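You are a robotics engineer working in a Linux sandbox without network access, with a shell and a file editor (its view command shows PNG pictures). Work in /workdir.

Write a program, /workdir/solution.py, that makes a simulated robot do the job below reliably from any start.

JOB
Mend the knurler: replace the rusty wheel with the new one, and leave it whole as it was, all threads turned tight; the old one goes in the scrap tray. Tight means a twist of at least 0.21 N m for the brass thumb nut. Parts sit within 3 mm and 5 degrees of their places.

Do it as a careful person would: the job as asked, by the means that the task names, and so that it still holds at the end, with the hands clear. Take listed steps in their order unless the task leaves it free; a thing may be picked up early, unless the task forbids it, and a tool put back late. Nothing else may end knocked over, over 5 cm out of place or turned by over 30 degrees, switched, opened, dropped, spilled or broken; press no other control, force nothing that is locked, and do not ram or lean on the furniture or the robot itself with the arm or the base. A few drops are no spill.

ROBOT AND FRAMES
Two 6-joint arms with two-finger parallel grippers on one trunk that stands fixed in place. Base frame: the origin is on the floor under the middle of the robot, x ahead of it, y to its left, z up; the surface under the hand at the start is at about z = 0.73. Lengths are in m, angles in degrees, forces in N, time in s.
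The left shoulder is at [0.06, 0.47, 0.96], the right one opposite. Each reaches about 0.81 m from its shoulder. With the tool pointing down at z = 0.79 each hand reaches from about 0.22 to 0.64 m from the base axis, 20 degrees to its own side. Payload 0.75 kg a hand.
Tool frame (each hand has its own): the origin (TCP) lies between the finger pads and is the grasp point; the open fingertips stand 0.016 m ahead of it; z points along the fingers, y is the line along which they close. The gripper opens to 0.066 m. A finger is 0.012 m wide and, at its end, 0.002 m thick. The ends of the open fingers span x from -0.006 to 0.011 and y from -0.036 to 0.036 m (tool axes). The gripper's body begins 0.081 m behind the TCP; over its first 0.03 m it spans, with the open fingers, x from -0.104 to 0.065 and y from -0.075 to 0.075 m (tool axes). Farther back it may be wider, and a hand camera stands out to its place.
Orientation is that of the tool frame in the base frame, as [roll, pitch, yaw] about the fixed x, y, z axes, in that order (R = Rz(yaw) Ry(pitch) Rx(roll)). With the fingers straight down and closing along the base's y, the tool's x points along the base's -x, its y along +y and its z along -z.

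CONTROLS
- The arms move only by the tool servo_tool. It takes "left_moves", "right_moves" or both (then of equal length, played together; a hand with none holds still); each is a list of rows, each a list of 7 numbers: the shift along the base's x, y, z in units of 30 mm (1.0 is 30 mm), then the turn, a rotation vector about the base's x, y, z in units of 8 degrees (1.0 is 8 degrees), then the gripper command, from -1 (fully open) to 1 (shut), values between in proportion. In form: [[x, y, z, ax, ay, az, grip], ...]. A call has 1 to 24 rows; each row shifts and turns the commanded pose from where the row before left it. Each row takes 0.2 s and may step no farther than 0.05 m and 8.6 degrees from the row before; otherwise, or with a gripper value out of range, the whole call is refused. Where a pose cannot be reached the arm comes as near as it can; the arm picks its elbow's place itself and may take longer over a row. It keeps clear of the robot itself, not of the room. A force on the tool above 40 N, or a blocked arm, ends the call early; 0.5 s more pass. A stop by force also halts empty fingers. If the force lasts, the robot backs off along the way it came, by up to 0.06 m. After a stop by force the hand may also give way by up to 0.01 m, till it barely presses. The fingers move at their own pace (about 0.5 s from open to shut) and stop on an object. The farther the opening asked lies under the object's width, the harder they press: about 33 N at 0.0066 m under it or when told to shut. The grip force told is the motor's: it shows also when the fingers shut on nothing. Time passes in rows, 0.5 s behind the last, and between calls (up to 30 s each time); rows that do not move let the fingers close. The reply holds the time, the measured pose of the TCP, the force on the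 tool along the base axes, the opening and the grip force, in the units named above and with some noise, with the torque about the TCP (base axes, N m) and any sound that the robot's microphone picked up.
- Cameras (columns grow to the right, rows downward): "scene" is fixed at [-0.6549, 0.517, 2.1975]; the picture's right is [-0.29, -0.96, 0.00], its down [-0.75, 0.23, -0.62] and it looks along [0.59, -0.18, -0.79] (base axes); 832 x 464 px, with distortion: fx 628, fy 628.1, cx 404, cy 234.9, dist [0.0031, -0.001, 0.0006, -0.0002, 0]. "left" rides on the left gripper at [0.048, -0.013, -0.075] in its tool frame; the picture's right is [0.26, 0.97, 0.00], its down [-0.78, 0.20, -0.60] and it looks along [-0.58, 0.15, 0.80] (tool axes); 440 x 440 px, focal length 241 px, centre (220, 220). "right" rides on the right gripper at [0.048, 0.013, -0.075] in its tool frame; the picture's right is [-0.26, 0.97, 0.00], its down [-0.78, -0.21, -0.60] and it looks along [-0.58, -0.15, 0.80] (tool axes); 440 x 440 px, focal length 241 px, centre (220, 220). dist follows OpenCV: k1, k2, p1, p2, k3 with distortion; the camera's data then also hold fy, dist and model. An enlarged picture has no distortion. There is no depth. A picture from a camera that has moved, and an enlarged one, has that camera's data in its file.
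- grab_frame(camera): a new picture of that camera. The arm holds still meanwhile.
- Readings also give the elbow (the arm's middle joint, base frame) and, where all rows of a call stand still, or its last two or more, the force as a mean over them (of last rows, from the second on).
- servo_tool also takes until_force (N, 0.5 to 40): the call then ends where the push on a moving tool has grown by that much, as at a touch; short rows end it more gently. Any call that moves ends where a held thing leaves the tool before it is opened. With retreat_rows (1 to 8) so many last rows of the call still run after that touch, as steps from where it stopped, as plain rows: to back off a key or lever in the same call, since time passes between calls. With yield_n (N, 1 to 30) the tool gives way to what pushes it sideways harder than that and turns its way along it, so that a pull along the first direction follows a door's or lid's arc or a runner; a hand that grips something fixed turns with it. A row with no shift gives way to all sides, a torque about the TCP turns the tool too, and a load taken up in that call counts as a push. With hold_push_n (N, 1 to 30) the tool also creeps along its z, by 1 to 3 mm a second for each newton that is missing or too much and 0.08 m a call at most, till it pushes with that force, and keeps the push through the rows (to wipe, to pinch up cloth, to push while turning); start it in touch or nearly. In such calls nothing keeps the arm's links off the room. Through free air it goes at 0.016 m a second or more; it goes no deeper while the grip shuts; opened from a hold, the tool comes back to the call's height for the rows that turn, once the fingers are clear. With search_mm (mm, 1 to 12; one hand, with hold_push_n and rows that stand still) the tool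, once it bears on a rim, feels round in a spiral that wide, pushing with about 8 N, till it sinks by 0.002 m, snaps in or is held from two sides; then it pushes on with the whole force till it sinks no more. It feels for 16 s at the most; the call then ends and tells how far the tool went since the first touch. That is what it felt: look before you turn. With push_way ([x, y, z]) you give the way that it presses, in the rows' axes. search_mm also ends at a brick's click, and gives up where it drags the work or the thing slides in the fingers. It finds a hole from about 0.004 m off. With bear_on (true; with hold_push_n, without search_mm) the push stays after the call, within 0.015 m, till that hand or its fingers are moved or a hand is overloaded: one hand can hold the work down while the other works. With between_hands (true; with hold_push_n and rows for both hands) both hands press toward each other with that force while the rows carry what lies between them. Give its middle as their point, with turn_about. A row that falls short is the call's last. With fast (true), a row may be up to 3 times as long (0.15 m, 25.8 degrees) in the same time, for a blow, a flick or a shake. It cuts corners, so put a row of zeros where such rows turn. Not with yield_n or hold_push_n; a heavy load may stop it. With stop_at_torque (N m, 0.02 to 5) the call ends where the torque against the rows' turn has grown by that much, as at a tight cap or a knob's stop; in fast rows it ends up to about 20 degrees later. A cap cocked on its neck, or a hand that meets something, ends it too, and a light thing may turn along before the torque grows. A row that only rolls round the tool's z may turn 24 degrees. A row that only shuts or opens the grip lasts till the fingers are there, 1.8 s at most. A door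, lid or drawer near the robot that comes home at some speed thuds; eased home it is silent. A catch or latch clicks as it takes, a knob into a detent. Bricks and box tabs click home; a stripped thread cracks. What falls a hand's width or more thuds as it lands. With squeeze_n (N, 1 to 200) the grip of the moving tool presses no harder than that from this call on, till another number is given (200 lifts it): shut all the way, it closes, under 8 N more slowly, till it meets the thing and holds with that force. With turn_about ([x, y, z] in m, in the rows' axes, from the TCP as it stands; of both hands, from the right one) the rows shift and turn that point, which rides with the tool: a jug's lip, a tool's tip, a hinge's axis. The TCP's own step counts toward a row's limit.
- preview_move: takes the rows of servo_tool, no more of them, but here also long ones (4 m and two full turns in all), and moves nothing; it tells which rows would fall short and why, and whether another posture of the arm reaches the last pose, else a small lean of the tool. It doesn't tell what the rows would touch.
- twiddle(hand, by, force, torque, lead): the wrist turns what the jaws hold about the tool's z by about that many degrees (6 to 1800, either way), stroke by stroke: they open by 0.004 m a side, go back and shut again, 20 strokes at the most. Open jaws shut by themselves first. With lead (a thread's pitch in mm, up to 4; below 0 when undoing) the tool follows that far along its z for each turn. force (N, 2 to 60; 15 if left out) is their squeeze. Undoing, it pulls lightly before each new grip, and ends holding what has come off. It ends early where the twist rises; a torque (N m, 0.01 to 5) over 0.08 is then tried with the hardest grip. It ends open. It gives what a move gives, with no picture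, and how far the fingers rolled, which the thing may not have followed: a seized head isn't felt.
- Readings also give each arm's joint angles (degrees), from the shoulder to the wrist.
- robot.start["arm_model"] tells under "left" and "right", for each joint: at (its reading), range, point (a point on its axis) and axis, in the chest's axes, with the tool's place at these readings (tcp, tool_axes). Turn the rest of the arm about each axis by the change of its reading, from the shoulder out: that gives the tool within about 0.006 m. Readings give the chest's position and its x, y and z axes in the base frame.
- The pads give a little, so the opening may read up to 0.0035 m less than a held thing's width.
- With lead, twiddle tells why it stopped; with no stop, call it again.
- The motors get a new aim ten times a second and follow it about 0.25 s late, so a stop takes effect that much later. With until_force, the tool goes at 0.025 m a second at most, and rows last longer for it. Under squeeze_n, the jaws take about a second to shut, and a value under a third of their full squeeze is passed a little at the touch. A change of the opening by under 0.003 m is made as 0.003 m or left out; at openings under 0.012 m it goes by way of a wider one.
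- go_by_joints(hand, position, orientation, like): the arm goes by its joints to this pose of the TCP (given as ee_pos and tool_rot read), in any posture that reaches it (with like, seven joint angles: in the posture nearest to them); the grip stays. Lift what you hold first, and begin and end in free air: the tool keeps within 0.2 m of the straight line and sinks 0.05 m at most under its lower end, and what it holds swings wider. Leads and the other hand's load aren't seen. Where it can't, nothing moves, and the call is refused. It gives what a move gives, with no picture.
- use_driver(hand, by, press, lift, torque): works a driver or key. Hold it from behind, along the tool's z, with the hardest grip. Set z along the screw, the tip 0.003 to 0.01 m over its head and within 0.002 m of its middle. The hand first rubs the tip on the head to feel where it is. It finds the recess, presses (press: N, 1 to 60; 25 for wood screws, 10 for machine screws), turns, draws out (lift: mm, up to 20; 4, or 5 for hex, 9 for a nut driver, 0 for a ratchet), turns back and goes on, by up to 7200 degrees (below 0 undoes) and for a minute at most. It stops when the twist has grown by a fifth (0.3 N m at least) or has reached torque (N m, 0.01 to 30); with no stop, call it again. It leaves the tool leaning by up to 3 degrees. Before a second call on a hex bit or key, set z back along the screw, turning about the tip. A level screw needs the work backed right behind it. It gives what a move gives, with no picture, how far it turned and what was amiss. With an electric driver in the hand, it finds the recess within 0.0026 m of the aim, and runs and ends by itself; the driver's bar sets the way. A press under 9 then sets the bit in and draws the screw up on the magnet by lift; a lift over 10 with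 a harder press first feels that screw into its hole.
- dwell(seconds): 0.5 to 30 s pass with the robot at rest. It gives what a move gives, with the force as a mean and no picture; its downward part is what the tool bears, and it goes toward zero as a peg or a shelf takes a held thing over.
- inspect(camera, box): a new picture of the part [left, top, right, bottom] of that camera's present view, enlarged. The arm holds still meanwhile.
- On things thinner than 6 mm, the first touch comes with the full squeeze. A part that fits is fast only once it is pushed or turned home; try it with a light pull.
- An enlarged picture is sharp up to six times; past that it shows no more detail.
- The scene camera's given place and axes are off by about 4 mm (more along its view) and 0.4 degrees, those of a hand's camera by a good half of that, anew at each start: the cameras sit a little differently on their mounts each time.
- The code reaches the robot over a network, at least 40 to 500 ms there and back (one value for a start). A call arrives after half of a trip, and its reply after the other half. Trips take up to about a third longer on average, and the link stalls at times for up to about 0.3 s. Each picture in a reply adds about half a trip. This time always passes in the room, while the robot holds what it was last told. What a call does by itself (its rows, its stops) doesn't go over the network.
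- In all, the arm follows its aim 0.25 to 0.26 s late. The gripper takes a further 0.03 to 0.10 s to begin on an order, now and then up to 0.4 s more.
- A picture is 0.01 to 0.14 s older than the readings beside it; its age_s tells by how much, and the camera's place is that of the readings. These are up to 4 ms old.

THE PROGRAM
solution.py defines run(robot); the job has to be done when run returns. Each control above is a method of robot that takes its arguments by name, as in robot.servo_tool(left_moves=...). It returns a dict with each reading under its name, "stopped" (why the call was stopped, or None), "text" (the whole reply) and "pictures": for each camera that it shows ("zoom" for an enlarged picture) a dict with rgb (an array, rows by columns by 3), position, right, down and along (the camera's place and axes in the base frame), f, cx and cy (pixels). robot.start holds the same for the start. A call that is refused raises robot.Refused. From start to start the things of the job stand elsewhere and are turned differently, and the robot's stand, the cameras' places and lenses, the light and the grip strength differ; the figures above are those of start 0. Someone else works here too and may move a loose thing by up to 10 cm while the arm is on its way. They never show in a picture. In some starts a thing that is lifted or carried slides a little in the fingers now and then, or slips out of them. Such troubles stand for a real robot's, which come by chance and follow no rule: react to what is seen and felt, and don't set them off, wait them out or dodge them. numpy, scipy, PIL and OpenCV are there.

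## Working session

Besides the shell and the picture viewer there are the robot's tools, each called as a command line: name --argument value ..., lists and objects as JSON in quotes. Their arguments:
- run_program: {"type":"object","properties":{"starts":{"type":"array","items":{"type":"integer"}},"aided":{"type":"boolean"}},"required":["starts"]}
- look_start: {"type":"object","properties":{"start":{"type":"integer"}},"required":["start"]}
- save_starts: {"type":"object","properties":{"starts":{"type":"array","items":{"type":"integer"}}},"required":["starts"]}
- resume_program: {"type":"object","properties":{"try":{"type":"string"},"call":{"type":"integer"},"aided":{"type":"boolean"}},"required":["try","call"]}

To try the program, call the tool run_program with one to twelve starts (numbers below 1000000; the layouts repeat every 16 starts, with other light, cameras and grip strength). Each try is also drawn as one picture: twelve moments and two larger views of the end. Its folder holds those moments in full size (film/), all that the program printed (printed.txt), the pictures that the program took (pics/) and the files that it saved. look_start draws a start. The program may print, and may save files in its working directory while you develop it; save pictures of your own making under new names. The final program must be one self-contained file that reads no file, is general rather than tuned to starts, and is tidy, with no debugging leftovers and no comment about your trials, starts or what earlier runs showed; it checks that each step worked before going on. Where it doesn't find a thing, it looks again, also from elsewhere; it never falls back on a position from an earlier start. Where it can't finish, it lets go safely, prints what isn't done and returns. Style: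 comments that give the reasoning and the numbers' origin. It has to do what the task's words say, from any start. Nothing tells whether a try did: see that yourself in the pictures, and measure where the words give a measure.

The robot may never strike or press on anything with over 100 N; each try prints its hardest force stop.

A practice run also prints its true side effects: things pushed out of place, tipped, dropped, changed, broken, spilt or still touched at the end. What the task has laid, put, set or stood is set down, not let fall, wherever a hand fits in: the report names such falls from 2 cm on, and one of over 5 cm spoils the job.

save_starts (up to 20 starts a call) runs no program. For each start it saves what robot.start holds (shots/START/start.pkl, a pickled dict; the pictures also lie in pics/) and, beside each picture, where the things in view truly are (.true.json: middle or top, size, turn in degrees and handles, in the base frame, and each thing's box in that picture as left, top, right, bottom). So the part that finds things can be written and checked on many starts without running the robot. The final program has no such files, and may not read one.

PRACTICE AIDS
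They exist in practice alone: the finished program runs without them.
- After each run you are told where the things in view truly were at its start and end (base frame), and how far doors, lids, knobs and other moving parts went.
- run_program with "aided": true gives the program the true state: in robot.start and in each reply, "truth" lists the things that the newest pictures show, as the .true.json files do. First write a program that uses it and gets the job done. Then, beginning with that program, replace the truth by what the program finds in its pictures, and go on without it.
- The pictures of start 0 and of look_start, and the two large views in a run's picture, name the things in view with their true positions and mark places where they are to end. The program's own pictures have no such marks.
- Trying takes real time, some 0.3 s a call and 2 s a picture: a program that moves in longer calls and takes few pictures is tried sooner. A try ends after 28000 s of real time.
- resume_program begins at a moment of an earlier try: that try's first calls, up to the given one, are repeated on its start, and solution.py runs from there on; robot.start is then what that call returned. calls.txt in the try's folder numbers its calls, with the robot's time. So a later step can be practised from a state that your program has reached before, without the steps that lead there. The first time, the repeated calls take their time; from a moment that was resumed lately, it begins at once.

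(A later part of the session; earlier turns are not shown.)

```bash
cd /workdir && ls && wc -l src/*.py && cat build.sh && cat src/p1_geo.py src/p2_edges.py
```

```text
build.sh
dev
drops.pkl
mont.py
nv.sh
old
pics
pk.py
reach.py
replay.py
runs
shots
solution.py
src
start0
summ.py
t1.py
t10.py
t11.py
t12.py
t13.py
t14.py
t15.py
t16.py
t17.py
t18.py
t19.py
t2.py
t20.py
t21.py
t22.py
t23.py
t24.py
t25.py
t26.py
t27.py
t28.py
t29.py
t3.py
t30.py
t31.py
t32.py
t33.py
t34.py
t35.py
t36.py
t37.py
t38.py
t39.py
t4.py
t40.py
t41.py
t42.py
t43.py
t44.py
t45.py
t46.py
t47.py
t48.py
t49.py
t5.py
t50.py
t51.py
t52.py
t53.py
t6.py
t7.py
t8.py
t9.py
v012.pkl
v013.pkl
  147 src/p1_geo.py
  201 src/p2_edges.py
  211 src/p3_shapes.py
  316 src/p4_hand.py
  214 src/p5_bench.py
  139 src/p6_plan.py
  508 src/p7_job.py
 1736 total
#!/bin/bash
# build.sh [run calls] : sources + logging, optionally resuming
cd /workdir; cat src/p[1-7]_*.py dev/logwrap.py > solution.py
[ -n "$1" ] && sed -i "s/^_RESUME=None/_RESUME=('$1',$2)/" solution.py
python3 -c "import solution"
import copy
from collections import namedtuple
from contextlib import suppress

import cv2
import numpy as np
from scipy.spatial.transform import Rotation

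MM = 0.001
DEG = np.pi / 180
UP = np.array([0.0, 0.0, 1.0])


class Setback(Exception):
    """A step went wrong, and can be begun anew."""


class Trouble(Exception):
    """The job cannot be finished."""


# ---------------------------------------------------------------- poses (4 x 4 matrices)

inverse = np.linalg.inv
norm = np.linalg.norm


def pose_of(position=(0, 0, 0), axes=np.eye(3)):
    pose = np.eye(4)
    pose[:3, :3], pose[:3, 3] = axes, position
    return pose


def turn(vector):
    return Rotation.from_rotvec(vector).as_matrix()


def level(position, yaw=0.0):
    return pose_of(position, turn(UP * yaw))


def raised(pose, height):
    return pose_of(UP * height) @ pose


def turned(pose, angle):
    """The pose turned about its own z."""
    return pose @ level((0, 0, 0), angle)


def carry(pose, points):
    return np.asarray(points, float) @ pose[:3, :3].T + pose[:3, 3]


def nudged(pose, change, pivot=None):
    """The pose shifted by change[:3] and turned by change[3:] about the pivot (or its origin)."""
    pivot = pose[:3, 3] if pivot is None else pivot
    axes = turn(change[3:])
    return pose_of(pivot + change[:3] - axes @ pivot, axes) @ pose


def gap(goal, pose):
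    """The change that nudges pose into goal."""
    twist = Rotation.from_matrix(goal[:3, :3] @ pose[:3, :3].T).as_rotvec()
    return np.r_[goal[:3, 3] - pose[:3, 3], twist]


def yaw_of(pose):
    return bearing(pose[:3, 0])


def bearing(way):
    return np.arctan2(way[1], way[0])


def tilt_of(pose):
    return np.arccos(np.clip(pose[2, 2], -1, 1))


def wrapped(angle, period=2 * np.pi):
    return (angle + period / 2) % period - period / 2


def unit(vectors):
    return vectors / (norm(vectors, axis=-1, keepdims=True) + 1e-12)


def square_up(axes):
    left, _, right = np.linalg.svd(axes)
    return left @ right


def pointing(position, yaw, lean=0.0):
    """A tool pose with the fingers down. The camera looks towards yaw, and the fingertips lean
    that way too. The lean is about the closing line, so the pads stay upright."""
    return pose_of(position, turn(UP * yaw) @ turn([0, np.pi - lean, 0]))


def spread(across, height, tilt, yaw):
    """Standard deviations of a pose, from mm and degrees."""
    return np.array([across * MM, across * MM, height * MM, tilt * DEG, tilt * DEG, yaw * DEG])



# ---------------------------------------------------------------- solids

# A box (half its size) or an upright cylinder (radius, radius, half its height).
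Solid = namedtuple("Solid", "round middle half")


def box(half_x, half_y, bottom, top, x=0.0, y=0.0):
    return Solid(False, np.array([x, y, (bottom + top) / 2]), np.array([half_x, half_y, (top - bottom) / 2]))


def cylinder(radius, bottom, top, x=0.0, y=0.0):
    return box(radius, radius, bottom, top, x, y)._replace(round=True)


def distance(solid, points):
    """From the solid's surface to each point; below zero inside."""
    off = abs(points - solid.middle)
    if solid.round:
        off = np.stack([norm(off[..., :2], axis=-1), 0 * off[..., 1], off[..., 2]], -1)
    off = off - solid.half
    return norm(np.maximum(off, 0), axis=-1) + np.minimum(off.max(-1), 0)


def rim_of(solid):
    """Points round the solid's bottom and top."""
    angle = np.arange(16) * np.pi / 8
    ring = np.column_stack([np.cos(angle), np.sin(angle)])
    if not solid.round:
        ring /= abs(ring).max(1, keepdims=True)
    return solid.middle + solid.half * [[*point, z] for z in (-1, 1) for point in ring]


def hides(solid, points, eye):
    """Which of the points lie behind the solid, seen from eye (all in the solid's frame)."""
    start, way = points - solid.middle, eye - points + 1e-9
    first, second = (-solid.half - start) / way, (solid.half - start) / way
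    enter = np.maximum(np.minimum(first, second).max(1), 0)
    leave = np.minimum(np.maximum(first, second).min(1), 1)
    if not solid.round:
        return enter < leave
    nearest = -(start[:, :2] * way[:, :2]).sum(1) / (way[:, :2] ** 2).sum(1)
    passing = start[:, :2] + np.clip(nearest, enter, leave)[:, None] * way[:, :2]
    return (enter < leave) & (norm(passing, axis=1) < solid.half[0])

# ---------------------------------------------------------------- pictures and edges

class View:
    """A picture with its camera's pose, and the pixels that the fingers cover."""

    def __init__(self, picture, gains=1.0):
        self.rgb = cv2.GaussianBlur((picture["rgb"] * gains).astype(np.float32), (0, 0), 0.7)
        self.focal = picture["f"]
        self.centre = np.array([picture["cx"], picture["cy"]])
        self.size = np.array(self.rgb.shape[1::-1])
        axes = np.column_stack([picture["right"], picture["down"], picture["along"]])
        self.pose = pose_of(picture["position"], square_up(axes))
        self.covered = np.zeros(self.rgb.shape[:2], np.uint8)

    def placed(self, pose):
        other = copy.copy(self)
        other.pose = pose
        return other

    def without(self, hulls):
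        """The same view, with these convex sets of points covered as well."""
        other = copy.copy(self)
        other.covered = self.covered.copy()
        for hull in hulls:
            if carry(inverse(self.pose), hull)[:, 2].min() > 0:
                outline = cv2.convexHull(np.clip(self.pixels(hull), -9999, 9999).astype(np.int32))
                cv2.fillConvexPoly(other.covered, outline, 1)
        return other

    def pixels(self, points):
        seen = carry(inverse(self.pose), points)
        return seen[..., :2] / np.maximum(seen[..., 2:], 1e-4) * self.focal + self.centre

    def shows(self, pixels, border=4):
        inside = ((pixels > border) & (pixels < self.size - border)).all(-1)
        index = np.clip(pixels, 0, self.size - 1).astype(int)
        return inside & (self.covered[index[..., 1], index[..., 0]] == 0)

    def colours(self, pixels):
        # Pixel middles lie at halves in the camera's figures, at whole numbers in OpenCV's.
        at = (pixels - 0.5).astype(np.float32)
        return cv2.remap(self.rgb, at[..., 0], at[..., 1], cv2.INTER_LINEAR,
                         borderMode=cv2.BORDER_REPLICATE)


Tone = namedtuple("Tone", "red blue light")


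def tone(rgb):
    """Log ratios of red and blue to green, which light and shade leave alone, and log brightness."""
    logs = np.log(rgb + 6)
    return Tone(logs[..., 0] - logs[..., 1], logs[..., 2] - logs[..., 1], logs.mean(-1))


# Each camera is balanced so that the table shows in this tone.
WOOD = Tone(0.22, -0.19, 4.45)


def against_wood(view, pixels):
    return Tone(*(value - usual for value, usual in zip(tone(view.colours(pixels)), WOOD)))


def over(value, limit, soft=0.04):
    """A soft 'value > limit', from 0 to 1."""
    return 0.5 + 0.5 * np.tanh((value - limit) / (2 * soft))


# How well the tones just inside (a) and outside (b) an edge suit its kind.
EDGE_KINDS = {
    "green": lambda a, b: over(-a.red, 0.02) * over(b.red - a.red, 0.12),
    "yellow": lambda a, b: over(-a.blue, 0.35) * over(b.blue - a.blue, 0.22),
    "yellow top": lambda a, b: over(-a.blue, 0.35) * over(a.light - b.light, 0.15),
    "brass": lambda a, b: over(-a.blue, 0.15) * over(b.blue - a.blue, 0.09),
    "red": lambda a, b: over(a.red, 0.3) * over(a.red - b.red, 0.15),
    "washer": lambda a, b: over(a.light - b.light, 0.2) * over(-b.red, 0.05),
    "bright": lambda a, b: over(a.light - b.light, 0.15),
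    "dark": lambda a, b: over(b.light - a.light, 0.2),
    "any": lambda a, b: over(abs(a.light - b.light) + abs(a.blue - b.blue), 0.15),
}

# Points on an edge, its direction there, the way out of the face that it bounds, and its weight.
Edge = namedtuple("Edge", "kind points along out weight")
Fit = namedtuple("Fit", "pose share count sigma")


def line_edge(kind, start, end, out, weight=1.0, step=1.5 * MM):
    start, end = np.array(start, float), np.array(end, float)
    count = max(2, int(norm(end - start) / step))
    points = start + ((np.arange(count) + 0.5) / count)[:, None] * (end - start)
    return Edge(kind, points, np.tile(unit(end - start), (count, 1)), np.tile(out, (count, 1)), weight)


def ring_edge(kind, middle, radius, weight=1.0):
    count = 12 * max(2, int(radius / (3 * MM)))
    angle = (np.arange(count) + 0.5) * 2 * np.pi / count
    out = np.column_stack([np.cos(angle), np.sin(angle), 0 * angle])
    return Edge(kind, middle + radius * out, np.cross(UP, out), out, weight)


def visible_edges(view, shape, pose, blockers):
    """Per edge of the shape: the edge, and its visible points with their pixels and normals."""
    eye = view.pose[:3, 3]
    edges = shape.edges(carry(inverse(pose), eye))
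    points = carry(pose, np.vstack([edge.points for edge in edges]))
    free = view.shows(view.pixels(points))
    # An edge is tested from 2 mm nearer to the eye, so that its own solid does not hide it.
    points += 2 * MM * unit(eye - points)
    for other, place in [(shape, pose), *blockers]:
        back = inverse(place)
        for solid in other.solids:
            free &= ~hides(solid, carry(back, points), carry(back, eye))
    for edge, shown in zip(edges, np.split(free, np.cumsum([len(edge.points) for edge in edges]))):
        if shown.any():
            pixels, ahead, outside = (view.pixels(carry(pose, (edge.points + 1e-4 * step)[shown]))
                                      for step in (0, edge.along, edge.out))
            normals = unit(ahead - pixels)[:, ::-1] * [-1, 1]
            normals *= np.sign(((outside - pixels) * normals).sum(1))[:, None]
            yield edge, edge.points[shown], pixels, normals


def seek_edges(view, kind, pixels, normals, reach):
    """How far along each normal (pixels) the best edge of this kind lies, and whether there is one."""
    steps = np.arange(-np.ceil(reach) - 3, np.ceil(reach) + 3.1, 0.5)
    line = pixels[:, None] + steps[None, :, None] * normals[:, None]
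    side = (normals[:, ::-1] * [-1, 1])[:, None]
    profile = sum(view.colours(line + k * side) for k in (-1, 0, 1)) / 3
    steps = steps[6:-6]
    slope = norm(profile[:, 7:-5] - profile[:, 5:-7], axis=-1)
    peak = np.zeros(slope.shape, bool)
    peak[:, 1:-1] = (slope[:, 1:-1] >= slope[:, :-2]) & (slope[:, 1:-1] > slope[:, 2:])
    suits = EDGE_KINDS[kind](tone(profile[:, 2:-10]), tone(profile[:, 10:-2]))
    score = peak * suits * slope / (slope + 10) * np.exp(-0.8 * (steps / reach) ** 2)
    rows, best = np.arange(len(pixels)), np.clip(score.argmax(1), 1, len(steps) - 2)
    before, at, after = (slope[rows, best + k] for k in (-1, 0, 1))
    fraction = np.clip((before - after) / (2 * (before - 2 * at + after) - 1e-9), -0.5, 0.5)
    return steps[best] + 0.5 * fraction, score[rows, best] > 0.15


def slide(view, shape, pose, reach, blockers=()):
    """The pose shifted across the line of sight, by up to reach (m), to where its edges suit best."""
    depth = carry(inverse(view.pose), pose[:3, 3])[2]
    span = reach / depth * view.focal
    step = max(1.0, span / 25)
    shifts = np.stack(np.meshgrid(*[np.arange(-span, span + step, step)] * 2), -1)
    straddle = max(2.0, 1.3 * MM / depth * view.focal, step)
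    score, middle = np.zeros(shifts.shape[:2]), []
    for edge, points, pixels, normals in visible_edges(view, shape, pose, blockers):
        middle.append(points)
        at = pixels[::3, None] + shifts.reshape(1, -1, 2)
        across = straddle * normals[::3, None]
        suits = EDGE_KINDS[edge.kind](tone(view.colours(at - across)), tone(view.colours(at + across)))
        score += (suits * view.shows(at)).sum(0).reshape(score.shape)
    if not middle:
        return pose
    score = cv2.GaussianBlur(score, (0, 0), 1.0) * (1 - 0.1 * (norm(shifts, axis=-1) / span) ** 2)
    shift = shifts[np.unravel_index(score.argmax(), score.shape)]
    depth = carry(inverse(view.pose) @ pose, np.vstack(middle).mean(0))[2]
    return pose_of(view.pose[:3, :2] @ shift * depth / view.focal) @ pose


def fit(views, shape, guess, sigma, start=None, pivot=None, blockers=(), reach=4 * MM):
    """The shape's pose from its edges in the views. guess and sigma are what was known before
    (turns about pivot); the search begins at start, reach wide, and narrows."""
    pivot = guess[:3, 3] if pivot is None else pivot
    pose = guess if start is None else start
    reaches = [reach * 0.6 ** k for k in range(9) if reach * 0.6 ** k > 0.7 * MM] + [0.6 * MM] * 2
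    for width in reaches:
        found, sought = [], np.zeros(2)
        for view in views:
            for edge, points, pixels, normals in visible_edges(view, shape, pose, blockers):
                scale = view.focal / carry(inverse(view.pose) @ pose, points)[:, 2].mean()
                wide = max(2.0, width * scale)
                offsets, good = seek_edges(view, edge.kind, pixels, normals, wide)
                # Long straight edges also fit a shape that has slid along them, so the edges that
                # face along the shape and those that face across it are counted apart.
                facing = (normals @ (view.pixels(carry(pose, points[0] + np.eye(3)[:2] * MM)) - pixels[0]).T) ** 2
                facing /= facing.sum(1, keepdims=True)
                sought += facing.sum(0)
                # An edge is placed to 0.3 px, and a shape is only so true.
                noise = np.hypot(0.3, shape.true_to * scale) / np.sqrt(edge.weight)
                found.append((view, points[good], (pixels + offsets[:, None] * normals)[good],
                              normals[good], facing[good], noise, max(1.5 * noise, wide / 4)))
        for _ in range(4):
            moved = gap(pose @ inverse(guess) @ pose_of(pivot), pose_of(pivot))
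            centre = pivot + moved[:3]
            normal, pull, count = np.diag(sigma ** -2.0), moved / sigma ** 2, np.zeros(2)
            for view, points, targets, normals, facing, noise, outlier in found:
                points = carry(pose, points)
                seen = carry(inverse(view.pose), points)
                miss = ((view.pixels(points) - targets) * normals).sum(1)
                slope = np.column_stack([normals, -(normals * seen[:, :2]).sum(1) / seen[:, 2]])
                slope = (slope * view.focal / seen[:, 2:]) @ view.pose[:3, :3].T
                rows = np.hstack([slope, np.cross(points - centre, slope)])
                # Neighbours on an edge share their errors, so ten count as one.
                weights = 0.1 / noise ** 2 / (1 + (miss / outlier) ** 2)
                normal, pull = normal + rows.T @ (weights[:, None] * rows), pull + rows.T @ (weights * miss)
                count += facing[abs(miss) < 2.5 * noise].sum(0)
            pose = nudged(pose, -np.linalg.solve(normal, pull), centre)
    return Fit(pose, (count / (sought + 3)).min(), count.sum(), np.sqrt(np.diag(inverse(normal))))
```

```bash
cd /workdir && cat src/p3_shapes.py src/p4_hand.py
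```

```text
# ---------------------------------------------------------------- the things

TABLE = 0.73
# The sizes were measured in enlarged pictures. The knurler's frame has its origin on the table
# under the axle, x along the bridge and z up; a thing's frame lies in the middle of its underside.
STUDS = (-58 * MM, 58 * MM)
STUD_TOP, AXLE_TOP = 67.5 * MM, 63 * MM
WHEEL_SEAT, BRIDGE_SEAT, NUT_SEAT = 28 * MM, 51 * MM, 61 * MM
# The studs are M8, and stand 6 mm deep in a nut.
PITCH, THREAD = 1.25 * MM, 6 * MM
TIGHT = 0.21
FINGERTIP = 16 * MM
# The fingers' middle lies this far along the tool's x from the wrist's axis (seen by rolling the wrist).
PAD_OFF = 3.4 * MM
# The robot's own deck, as the scene camera shows it.
DECK = box(0.17, 0.6, TABLE, 0.83)


class Shape:
    """A shape has solids and edges(eye). One that is sought also has body (its outline) and
    looks(tone), which tells how well a colour suits its top. A part has width (between the fingers),
    low (the fingertips' height over its underside), pad (its middle along the tool's x) and entry
    (the height at which it meets its pegs)."""
    solids = ()
    true_to = 0.1 * MM


def sides_of(half):
    """A rectangle's four sides, as their two ends and the way out."""
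    corners = np.array([[1, -1, 0], [1, 1, 0], [-1, 1, 0], [-1, -1, 0]]) * [*half[:2], 0]
    for start, end in zip(corners, np.roll(corners, -1, 0)):
        yield start, end, unit(start + end)


class Nut(Shape):
    # It is held on the wrist's axis, so that rolling the wrist turns it in place.
    height, width, low, pad, entry = 16 * MM, 29 * MM, 6 * MM, 0.0, STUD_TOP
    rim = height
    body = cylinder(15 * MM, 0, height)
    solids = [body]

    def edges(self, eye):
        # The hole's chamfer, from 4.2 to 4.95 mm, may look as light as the face or as dark as the bore.
        return [ring_edge("bright", UP * self.rim, 13.97 * MM), ring_edge("dark", UP * self.height, 4.6 * MM, 0.25)]

    def looks(self, tone):
        # Its face mirrors the lamps, or else shows as dull brass.
        return over(-tone.red, 0.07) * np.maximum(over(tone.light, 0.45, 0.08), over(-tone.blue, -0.02))


class UpturnedNut(Nut):
    """A nut that has landed on its face, with its collar up."""
    rim, low = 10 * MM, 2 * MM
    solids = [cylinder(15 * MM, 0, rim), cylinder(8.6 * MM, 0, Nut.height)]


class OfferedNut(Nut):
    """A nut that is held out sideways mirrors no lamp, so it is known by its outline alone."""
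    solids, true_to = (), 0.25 * MM

    def edges(self, eye):
        # On the camera's side the outline is the rear edge of the 10 mm rim, elsewhere its front edge.
        ring = ring_edge("brass", UP * (self.rim - 0.7 * MM), 14.8 * MM)
        return [ring._replace(points=ring.points - np.outer(ring.out @ eye > 15 * MM, 8.6 * MM * UP))]


class Bridge(Shape):
    # The wheel's rim stands out 1 mm under it, so the fingertips must not reach past its underside.
    height, width, low, pad, entry = 10 * MM, 32 * MM, 2 * MM, PAD_OFF, STUD_TOP
    body = box(75 * MM, 16 * MM, 0, height)
    solids = [body]

    def edges(self, eye):
        top = UP * self.height
        edges = [ring_edge("any", top, 5.2 * MM)] + [ring_edge("any", top + [x, 0, 0], 4.4 * MM) for x in STUDS]
        for start, end, out in sides_of(self.body.half):
            side_shows = (eye - start) @ out / eye[2]
            if side_shows < 0:
                edges.append(line_edge("yellow", start + top, end + top, out))
            elif side_shows > 0.1:
                edges.append(line_edge("yellow top", start + top, end + top, out))
                edges.append(line_edge("yellow", start, end, out, 0.5))
        return edges

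    def looks(self, tone):
        return over(-tone.blue, 0.2) * over(-abs(tone.red), -0.17) * over(tone.light, 0)


class Wheel(Shape):
    # The pads sink between its teeth, so it reads 1.5 mm narrower than it is.
    height, width, low, pad, entry = 22 * MM, 46.5 * MM, 5 * MM, PAD_OFF, AXLE_TOP
    body = cylinder(24 * MM, 0, height)
    solids = [body]

    def edges(self, eye):
        # The face mirrors the room, so it may be lighter or darker than its chamfers.
        return [ring_edge("any", UP * self.height, radius * MM) for radius in (21.25, 5.9)]

    def looks(self, tone):
        return over(tone.light, 0.3, 0.08) * over(tone.blue, 0.07)


class RustyWheel(Wheel):
    def looks(self, tone):
        return over(-tone.light, 0.2, 0.08) * over(tone.red, 0.0)


class Tray(Shape):
    height, floor, true_to = 30 * MM, 4 * MM, 0.6 * MM
    body = box(50 * MM, 60 * MM, 0, height)
    solids = [box(*np.array(wall) * MM) for side in (-1, 1)
              for wall in ((2.5, 60, 0, 30, side * 47.5, 0), (50, 2.5, 0, 30, 0, side * 57.5))]

    def edges(self, eye):
        """Its rim is a light bead, 2.4 mm wide, over shaded walls; the corners are rounded."""
        edges = []
        for start, end, out in sides_of(self.body.half - 0.8 * MM):
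            ends = np.array([start, end]) + np.outer([12 * MM, -12 * MM], unit(end - start)) + UP * 29.5 * MM
            outside_shows = (eye - start) @ out / eye[2]
            if outside_shows < 0.05:
                edges.append(line_edge("red", *ends, out, step=2.5 * MM))
            if outside_shows < -0.1:
                edges.append(line_edge("bright", *(ends - 2.4 * MM * out), -out, step=2.5 * MM))
            if outside_shows > 0.1:
                edges.append(line_edge("bright", *ends, out, step=2.5 * MM))
        return edges

    def looks(self, tone):
        return over(tone.red, 0.2)


class Knurler(Shape):
    """The fixed base with its pegs, together with the parts that are known to sit on it."""
    fixed = ([box(95 * MM, 40 * MM, 0, 13.5 * MM), cylinder(12 * MM, 0, WHEEL_SEAT), cylinder(5 * MM, 0, AXLE_TOP)]
             + [cylinder(radius * MM, 0, top, x) for x in STUDS for radius, top in ((10, BRIDGE_SEAT), (4, STUD_TOP))])

    def __init__(self, seated=()):
        self.seated = list(seated)
        self.solids = self.fixed + [shape.body._replace(middle=shape.body.middle + seat) for shape, seat in self.seated]

    def edges(self, eye):
        edges = [ring_edge("any", UP * AXLE_TOP, 3.58 * MM)]
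        edges += [ring_edge("any", [x, 0, STUD_TOP], 3 * MM) for x in STUDS]
        edges += [ring_edge("washer", np.array([x, y, 15.3]) * MM, 6.36 * MM) for x in (-83, 83) for y in (-28, 28)]
        # The base's rim is rounded by 2 mm; where its dark side shows, the outline is not used.
        for start, end, out in sides_of(np.array([93, 38]) * MM):
            start, end = start + UP * 12 * MM, end + UP * 12 * MM
            if (eye - start) @ out < 0:
                graze = unit(np.cross(end - start, eye - start))
                graze *= 2 * MM * np.sign(graze @ out)
                edges.append(line_edge("green", start + graze, end + graze, out, 0.3, 2.5 * MM))
        for shape, seat in self.seated:
            if not isinstance(shape, RustyWheel):
                edges += [edge._replace(points=edge.points + seat) for edge in shape.edges(eye - seat)]
        return edges


class Gripper(Shape):
    """The gripper in the tool's frame; its fingers were measured in enlarged pictures."""

    def __init__(self, width):
        self.width = width

    def both(self, points):
        points = np.array(points) * MM + [PAD_OFF, self.width / 2, 0]
        return [points * [1, side, 1] for side in (-1, 1)]

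    def edges(self, eye):
        ends = self.both([[3.9, 0, 16], [-3.9, 0, 16], [-5.3, 0.15, 14.5], [-12.7, 2.2, -6],
                          [5.1, 3.3, 14.5], [9.8, 11.1, -6]])
        outs = np.array([[0, -1, 0], [-1, -1, 0], [1, 1, 0]])
        return [line_edge("dark", *points[2 * k:2 * k + 2], outs[k] * [1, side, 1], step=0.6 * MM)
                for side, points in zip((-1, 1), ends) for k in range(3)]

    def blades(self):
        """Points on the two tapered blades, from the tips to the knuckles."""
        tip = [[x, y, 16.7] for x in (-5.5, 0, 5.5) for y in (-0.5, 3.5)]
        root = [[x, y, -46] for x in (-28, -3, 21) for y in (-0.5, 29)]
        return self.both(np.linspace(tip, root, 8).reshape(-1, 3))

    def hulls(self):
        """Convex pieces that hold what the camera sees of the fingers."""
        return self.blades() + self.both([[x, y, z] for x in (-20, 20) for y in (0, 34) for z in (-42, -62)])

    def outline(self):
        """The points that could meet something: blades, camera housing and body."""
        housing = box(17 * MM, 30 * MM, -85 * MM, -51 * MM, 48 * MM)
        body = box(85 * MM, 75 * MM, -111 * MM, -81 * MM, -20 * MM)
        return np.vstack([*self.blades(), rim_of(housing)[16:], rim_of(body)[16:]])


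class Thing:
    """A part or the tray, and where it is: in a hand, on its seat in the knurler, or loose. Of its
    forms the first is the right way up, and shape is the present one."""

    def __init__(self, name, forms, seat=None):
        self.name, self.forms, self.shape = name, forms, forms[0]
        self.seat = None if seat is None else np.array(seat, float)
        self.seated, self.hand, self.place = False, None, None

    @property
    def pose(self):
        return self.place if self.hand is None else self.hand.pose @ self.place

    def rests(self, pose, seated=False):
        self.seated, self.hand, self.place = seated, None, pose

    def held(self, hand, pose_in_tool):
        self.seated, self.hand, self.place = False, hand, pose_in_tool

# ---------------------------------------------------------------- one arm

class Arm:
    """Kinematics from the robot's arm model; the place of a seventh joint in it is empty."""

    def __init__(self, start, side):
        model, chest = start["arm_model"][side], np.array(start["chest position"])
        self.used = norm(model["axis"], axis=1) > 0.5
        self.zero = np.radians(model["at"])[self.used]
        self.low, self.high = np.radians(model["range"])[self.used].T
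        self.axes = unit(np.array(model["axis"])[self.used])
        self.points = np.array(model["point"])[self.used] + chest
        self.tool = pose_of(model["tcp"] + chest, square_up(np.transpose(model["tool_axes"])))
        self.shoulder = self.points[1]
        self.reach = norm(self.points[2] - self.shoulder) + norm(self.points[4] - self.points[2])
        self.hand = norm(self.tool[:3, 3] - self.points[4])

    def forward(self, joints):
        """The tool's pose, and how it changes with each joint."""
        pose, axes, points = np.eye(4), [], []
        for axis, point, twist in zip(self.axes, self.points, turn(self.axes * (joints - self.zero)[:, None])):
            axes.append(pose[:3, :3] @ axis)
            points.append(carry(pose, point))
            pose = pose @ pose_of(point - twist @ point, twist)
        pose = pose @ self.tool
        return pose, np.vstack([np.cross(axes, pose[:3, 3] - points).T, np.transpose(axes)])

    def solve(self, goal, joints):
        for _ in range(60):
            pose, slopes = self.forward(joints)
            miss = gap(goal, pose)
            if norm(miss) < 2e-5:
                break
            step = np.linalg.solve(slopes.T @ slopes + 1e-5 * np.eye(6), slopes.T @ miss)
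            joints = joints + step * min(1, 0.3 / abs(step).max())
            joints[:5] = np.clip(joints, self.low, self.high)[:5]
        joints = np.r_[joints[:5], wrapped(joints[5])]
        return np.clip(joints, self.low, self.high)


class Hand:
    """An arm with its gripper and camera. Poses given to it and told by it are true ones: the
    difference from the motors' readings is kept in self.error and measured on the knurler."""

    OPEN = 66 * MM
    # Half of each joint's dead band, measured by rocking the joints, and taken a little small.
    BAND = np.array([0.2, 0.7, 0.4, 0.03, 0.03, 0.03]) * DEG

    def __init__(self, link, side):
        self.link, self.side = link, side
        self.arm = Arm(link.robot.start, side)
        self.blank = View(link.robot.start["pictures"][side])
        # The camera is read at this place in the tool's frame (found by rolling the wrist), but for a
        # shift of a millimetre or so that stays fixed in the base frame.
        place = np.array([47.7, -12.6 if side == "left" else 12.6, -75.2]) * MM
        self.mount = self.camera = pose_of(place, self.read[:3, :3].T @ self.blank.pose[:3, :3])
        self.unshift = self.read @ self.mount @ inverse(self.blank.pose)
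        self.roll_sign = np.sign(self.arm.axes[5] @ -self.arm.tool[:3, 2])
        self.error = np.zeros(6)
        self.gains = np.ones(3)
        self.calibrated = self.fixed = False
        self.grip = -1.0
        # In front of its shoulder and high up, it is clear of the work and of the other hand.
        self.home = pointing([0.27, 0.85 * self.arm.shoulder[1], 1.0], 0)
        # The hands meet high over the middle, facing each other; both rolled alike, their fingers cross.
        facing = np.array([0, -np.sign(self.arm.shoulder[1]), 0])
        self.meeting = turned(pose_of([0.33, 0, 1.05], np.column_stack([UP, np.cross(facing, UP), facing])), 45 * DEG)
        # The commanded joint angles, and how much of them went into the dead bands.
        self.guess_aim(0.0)

    def reading(self, name):
        return self.link.state[f"{self.side}_{name}"]

    @property
    def read(self):
        axes = Rotation.from_euler("xyz", self.reading("tool_rot"), degrees=True).as_matrix()
        return pose_of(self.reading("ee_pos"), axes)

    @property
    def pose(self):
        return nudged(self.read, self.error)

    @property
    def joints(self):
        """The joints' readings are coarser than the tool's, so they only seed the solution."""
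        return self.arm.solve(self.read, np.radians(self.reading("joint angles"))[self.arm.used])

    @property
    def width(self):
        return self.reading("width")

    @property
    def rolled(self):
        """The wrist's roll from the middle of its range, anticlockwise seen from above."""
        return self.roll_sign * self.joints[5]

    def as_read(self, pose):
        return nudged(pose, -self.error)

    def to_spare(self, pose, shifts=0):
        """How much farther the wrist could go from the shoulder at this pose, or at shifts from it."""
        arm, pose = self.arm, self.as_read(pose)
        return arm.reach - norm(pose[:3, 3] + shifts - arm.hand * pose[:3, 2] - arm.shoulder, axis=-1)

    def outward(self, point):
        """The yaw at which the wrist's roll is in the middle of its range."""
        return bearing(point - self.arm.shoulder)

    def off(self, goal, point=(0, 0, 0)):
        """The change that would bring this point of the tool to its place at the goal."""
        return gap(goal @ pose_of(point), self.pose @ pose_of(point))

    # -- moving

    def guess_aim(self, lead):
        """A stop or a press leaves the command unknown: take it to lead the joints as it did before."""
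        self.aim, self.slack, self.unsure = self.joints + lead, np.zeros(6), True

    def go_by_joints(self, goal):
        """Afterwards the command is known exactly."""
        joints = self.arm.solve(self.as_read(goal), self.joints)
        pose = self.arm.forward(joints)[0]
        like = np.zeros(7)
        like[self.arm.used] = np.degrees(joints)
        angles = Rotation.from_matrix(pose[:3, :3]).as_euler("xyz", degrees=True)
        try:
            stopped = self.link.call("go_by_joints", hand=self.side, position=pose[:3, 3].tolist(),
                                     orientation=angles.tolist(), like=like.tolist())["stopped"]
        except self.link.robot.Refused:
            return self.go(goal)
        if stopped:
            self.guess_aim(0.0)
            raise Setback(f"the {self.side} hand was stopped: {stopped}")
        self.aim, self.slack, self.unsure = joints, np.zeros(6), False

    def regain_aim(self):
        """In free air, replace a guessed command by a known one: 10 mm higher, since the arm sags by
        that much, and well within reach."""
        if self.unsure:
            pose = raised(self.pose, 10 * MM)
            inward = unit((self.arm.shoulder - pose[:3, 3]) * [1, 1, 0])
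            self.go_by_joints(pose_of(inward * max(0, 20 * MM - self.to_spare(pose))) @ pose)

    def rows_for(self, change, pace, turning):
        """Rows that change the joints by this much, with the tool on a straight line. A joint only
        follows once its command has crossed the dead band, so that part is added. At the band's edge
        it would creep on, so the command of one that is to rest goes to the middle."""
        moving = abs(change) > 0.25 * self.BAND
        slack = moving * np.sign(change) * self.BAND
        start = self.aim
        self.aim = np.clip(start + moving * change + slack - self.slack, self.arm.low + DEG, self.arm.high - DEG)
        self.slack = slack
        first, last = (self.arm.forward(joints)[0][:3, 3] for joints in (start, self.aim))
        count = max(1, int(np.ceil(norm(last - first) / pace)), int(abs(self.aim - start)[5] / (30 * DEG)))
        while True:
            poses = [pose_of(first + share * (last - first), self.arm.forward(start + share * (self.aim - start))[0][:3, :3])
                     for share in np.linspace(0, 1, count + 1)]
            steps = np.array([gap(after, before) for before, after in zip(poses, poses[1:])])
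            widest = norm(steps[:, 3:], axis=1).max()
            if widest <= turning:
                return [[*row, self.grip] for row in (steps / np.repeat([30 * MM, 8 * DEG], 3)).tolist()]
            count = int(np.ceil(count * widest / turning))

    def drive(self, change, width=None, pace=30 * MM, turning=8 * DEG, **options):
        """Set the fingers, then change the joints by this much. Tells whether a torque stopped it."""
        rows, lead = [], self.aim - self.joints
        # The long rows of a roll, and the row that waits for the fingers, may do nothing else.
        if width is not None or not change[:5].any():
            rows = self.rows_for(np.zeros(6), pace, turning)
        if width is not None:
            self.grip = float(np.clip(1 - 2 * width / self.OPEN, -1, 1))
            rows.append([0.0] * 6 + [self.grip])
        if change.any():
            rows += self.rows_for(change, pace, turning)
        for first in range(0, len(rows), 24):
            moves = {f"{self.side}_moves": rows[first:first + 24]}
            stopped = self.link.call("servo_tool", **moves, **options)["stopped"]
            if stopped:
                self.guess_aim(lead)
                if "stop_at_torque" in options and "left the tool" not in stopped:
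                    return True
                raise Setback(f"the {self.side} hand was stopped: {stopped}")
        return False

    def set_width(self, width):
        self.drive(np.zeros(6), width)

    def go(self, goal, **options):
        """One move to the goal, good to a few millimetres."""
        joints = self.joints
        self.drive(self.arm.solve(self.as_read(goal), joints) - joints, **options)

    def rise(self, height, **options):
        self.go(raised(self.pose, height), **options)

    def roll(self, angle, **options):
        """Turn the wrist alone, in the long rows that a pure roll may have."""
        return self.drive(np.array([0, 0, 0, 0, 0, self.roll_sign * angle]), **{"turning": 22 * DEG, **options})

    def creep(self, goal, point, height=1 * MM):
        """A fine step. Shoulder and elbow stick, so they only set the height, and the wrist swings
        the point into place as long as that tilts the tool by no more than 1.2 degrees."""
        miss, joints = self.off(goal, point), self.joints
        pose, slopes = self.arm.forward(joints)
        slopes[:3] += np.cross(slopes[3:].T, pose[:3, :3] @ point).T
        change = np.zeros(6)
        if abs(miss[2]) > height:
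            change = self.arm.solve(raised(pose, miss[2]), joints) - joints
        # The wrist scatters by about 0.7 mm a move, so a little less than the whole miss is asked.
        swing = 0.85 * np.linalg.solve(slopes[[0, 1, 5], 3:], miss[[0, 1, 5]])
        if norm(miss[3:5] - slopes[3:5, 3:] @ swing) > 1.2 * DEG:
            self.go(goal, pace=8 * MM)
        else:
            self.drive(change + np.r_[0, 0, 0, swing], pace=8 * MM)

    def settle(self, goal, point, across, height, yaw, steps=4):
        """Creep until the point is this near to its place; tells whether it is."""
        for step in range(steps + 1):
            miss = self.off(goal, point)
            if norm(miss[:2]) < across and abs(miss[2]) < height and abs(miss[5]) < yaw:
                return True
            if step < steps:
                self.creep(goal, point, height)
        return False

    def press(self, force, depth=0.0, **options):
        """Sink till the tool bears this force, or by about depth: it goes 3 mm a row in free air."""
        rows = {f"{self.side}_moves": [[0.0] * 6 + [self.grip]] * (3 + int(depth / (3 * MM)))}
        lead = self.aim - self.joints
        r = self.link.call("servo_tool", **rows, hold_push_n=force, push_way=[0, 0, -1], **options)
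        note('press', force, options, r['stopped'] and r['stopped'][:60], self.reading('wrist_force'), self.width)
        self.guess_aim(lead)

    def gives(self):
        """Try what the fingers hold with a pull of about 20 N. The arm is the softer the farther it
        reaches: 4 N a mm at 0.25 m from the shoulder, 1.3 N at 0.55 m. A free thing follows by a
        third of the way or more, and friction then reads as 5 N at most."""
        before = self.pose[2, 3]
        pull = 0.024 * norm((self.pose[:3, 3] - self.arm.shoulder)[:2])
        self.rise(pull, pace=4 * MM)
        note('pull', pull / MM, (self.pose[2, 3] - before) / pull, self.reading('wrist_force'), self.width)
        return (self.pose[2, 3] - before) / pull > -self.reading("wrist_force")[2] / 22

    # -- seeing

    def would_see(self, pose):
        """The camera's field at this tool pose, with the fingers as they are."""
        return self.blank.placed(self.camera).without(Gripper(self.width).hulls()).placed(pose @ self.camera)

    def look(self, points=None):
        """A picture, enlarged to the part that holds these points if any are given."""
        if points is None:
            picture = self.link.call("grab_frame", camera=self.side)["pictures"][self.side]
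        else:
            picture = self.link.enlarge(self.side, self.blank.placed(self.pose @ self.camera), points)
        view = View(picture, self.gains)
        view.hand, view.read = self, self.unshift @ view.pose @ inverse(self.mount)
        return self.corrected(view.placed(self.camera).without(Gripper(self.width).hulls()))

    def corrected(self, view):
        return view.placed(nudged(view.read, self.error) @ self.camera)

    def learn(self, view):
        """Take the error from a view whose true pose is known."""
        self.error, self.fixed = gap(view.pose @ inverse(self.camera), view.read), True

    def balance(self):
        """Take out the camera's colour cast. In the middle of the table the wood is warmer than paper
        and steel, and commoner than any other warm colour."""
        view = self.look()
        pixels = view.pixels(np.stack(np.meshgrid(np.linspace(0.2, 0.5, 40), np.linspace(-0.2, 0.25, 60), TABLE), -1)[:, :, 0])
        seen = np.stack(against_wood(view, pixels), -1)[view.shows(pixels)]
        seen = seen[seen[:, 2] > -1]
        if len(seen) > 100:
            warmth = seen[:, 0] - seen[:, 1]
            seen = seen[warmth > np.median(warmth) - 0.05]
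            alike = norm((seen[:, None] - seen[::10]) / [0.04, 0.04, 0.25], axis=-1) < 1
            red, blue, light = np.median(seen[alike[:, alike.sum(0).argmax()]], 0)
            self.gains /= np.exp(np.array([red, 0, blue]) - (red + blue) / 3 + light)
        note('balance', self.side, len(seen), self.gains)

    def calibrate(self):
        """The camera sits a little off its given place: find where, from the fingertips."""
        fingers = Gripper(self.width)
        views = [self.look(carry(self.pose, tip + np.array([[-13, -13, 0], [13, 13, 0]]) * MM)).placed(self.camera)
                 for tip in fingers.both([0, 3, 10])]
        for view in views:
            view.covered[:] = 0
        start = np.mean([slide(view, fingers, np.eye(4), 7 * MM) for view in views], 0)
        found = fit(views, fingers, np.eye(4), spread(3, 3, 0.15, 0.15), start, reach=3 * MM)
        note('calibrate', self.side, found.share, mmdeg(gap(found.pose, np.eye(4))))
        if found.share > 0.6:
            self.camera, self.calibrated = inverse(found.pose) @ self.camera, True


class Link:
    """The robot, with its latest readings."""

    def __init__(self, robot):
        self.robot, self.state = robot, robot.start

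    def call(self, control, **arguments):
        reply = getattr(self.robot, control)(**arguments)
        if "left_ee_pos" in reply:
            self.state = reply
        return reply

    def enlarge(self, camera, whole, points):
        """An enlarged picture round the points; whole is the camera's full view."""
        pixels = np.clip(whole.pixels(points), 0, whole.size)
        low, high = pixels.min(0), pixels.max(0)
        size = whole.size * np.clip(((high - low) / whole.size).max(), 1 / 6, 1)
        corner = np.clip((low + high - size) / 2, 0, whole.size - size)
        edges = [int(value) for value in (*corner, *(corner + size))]
        return self.call("inspect", camera=camera, box=edges)["pictures"]["zoom"]
```

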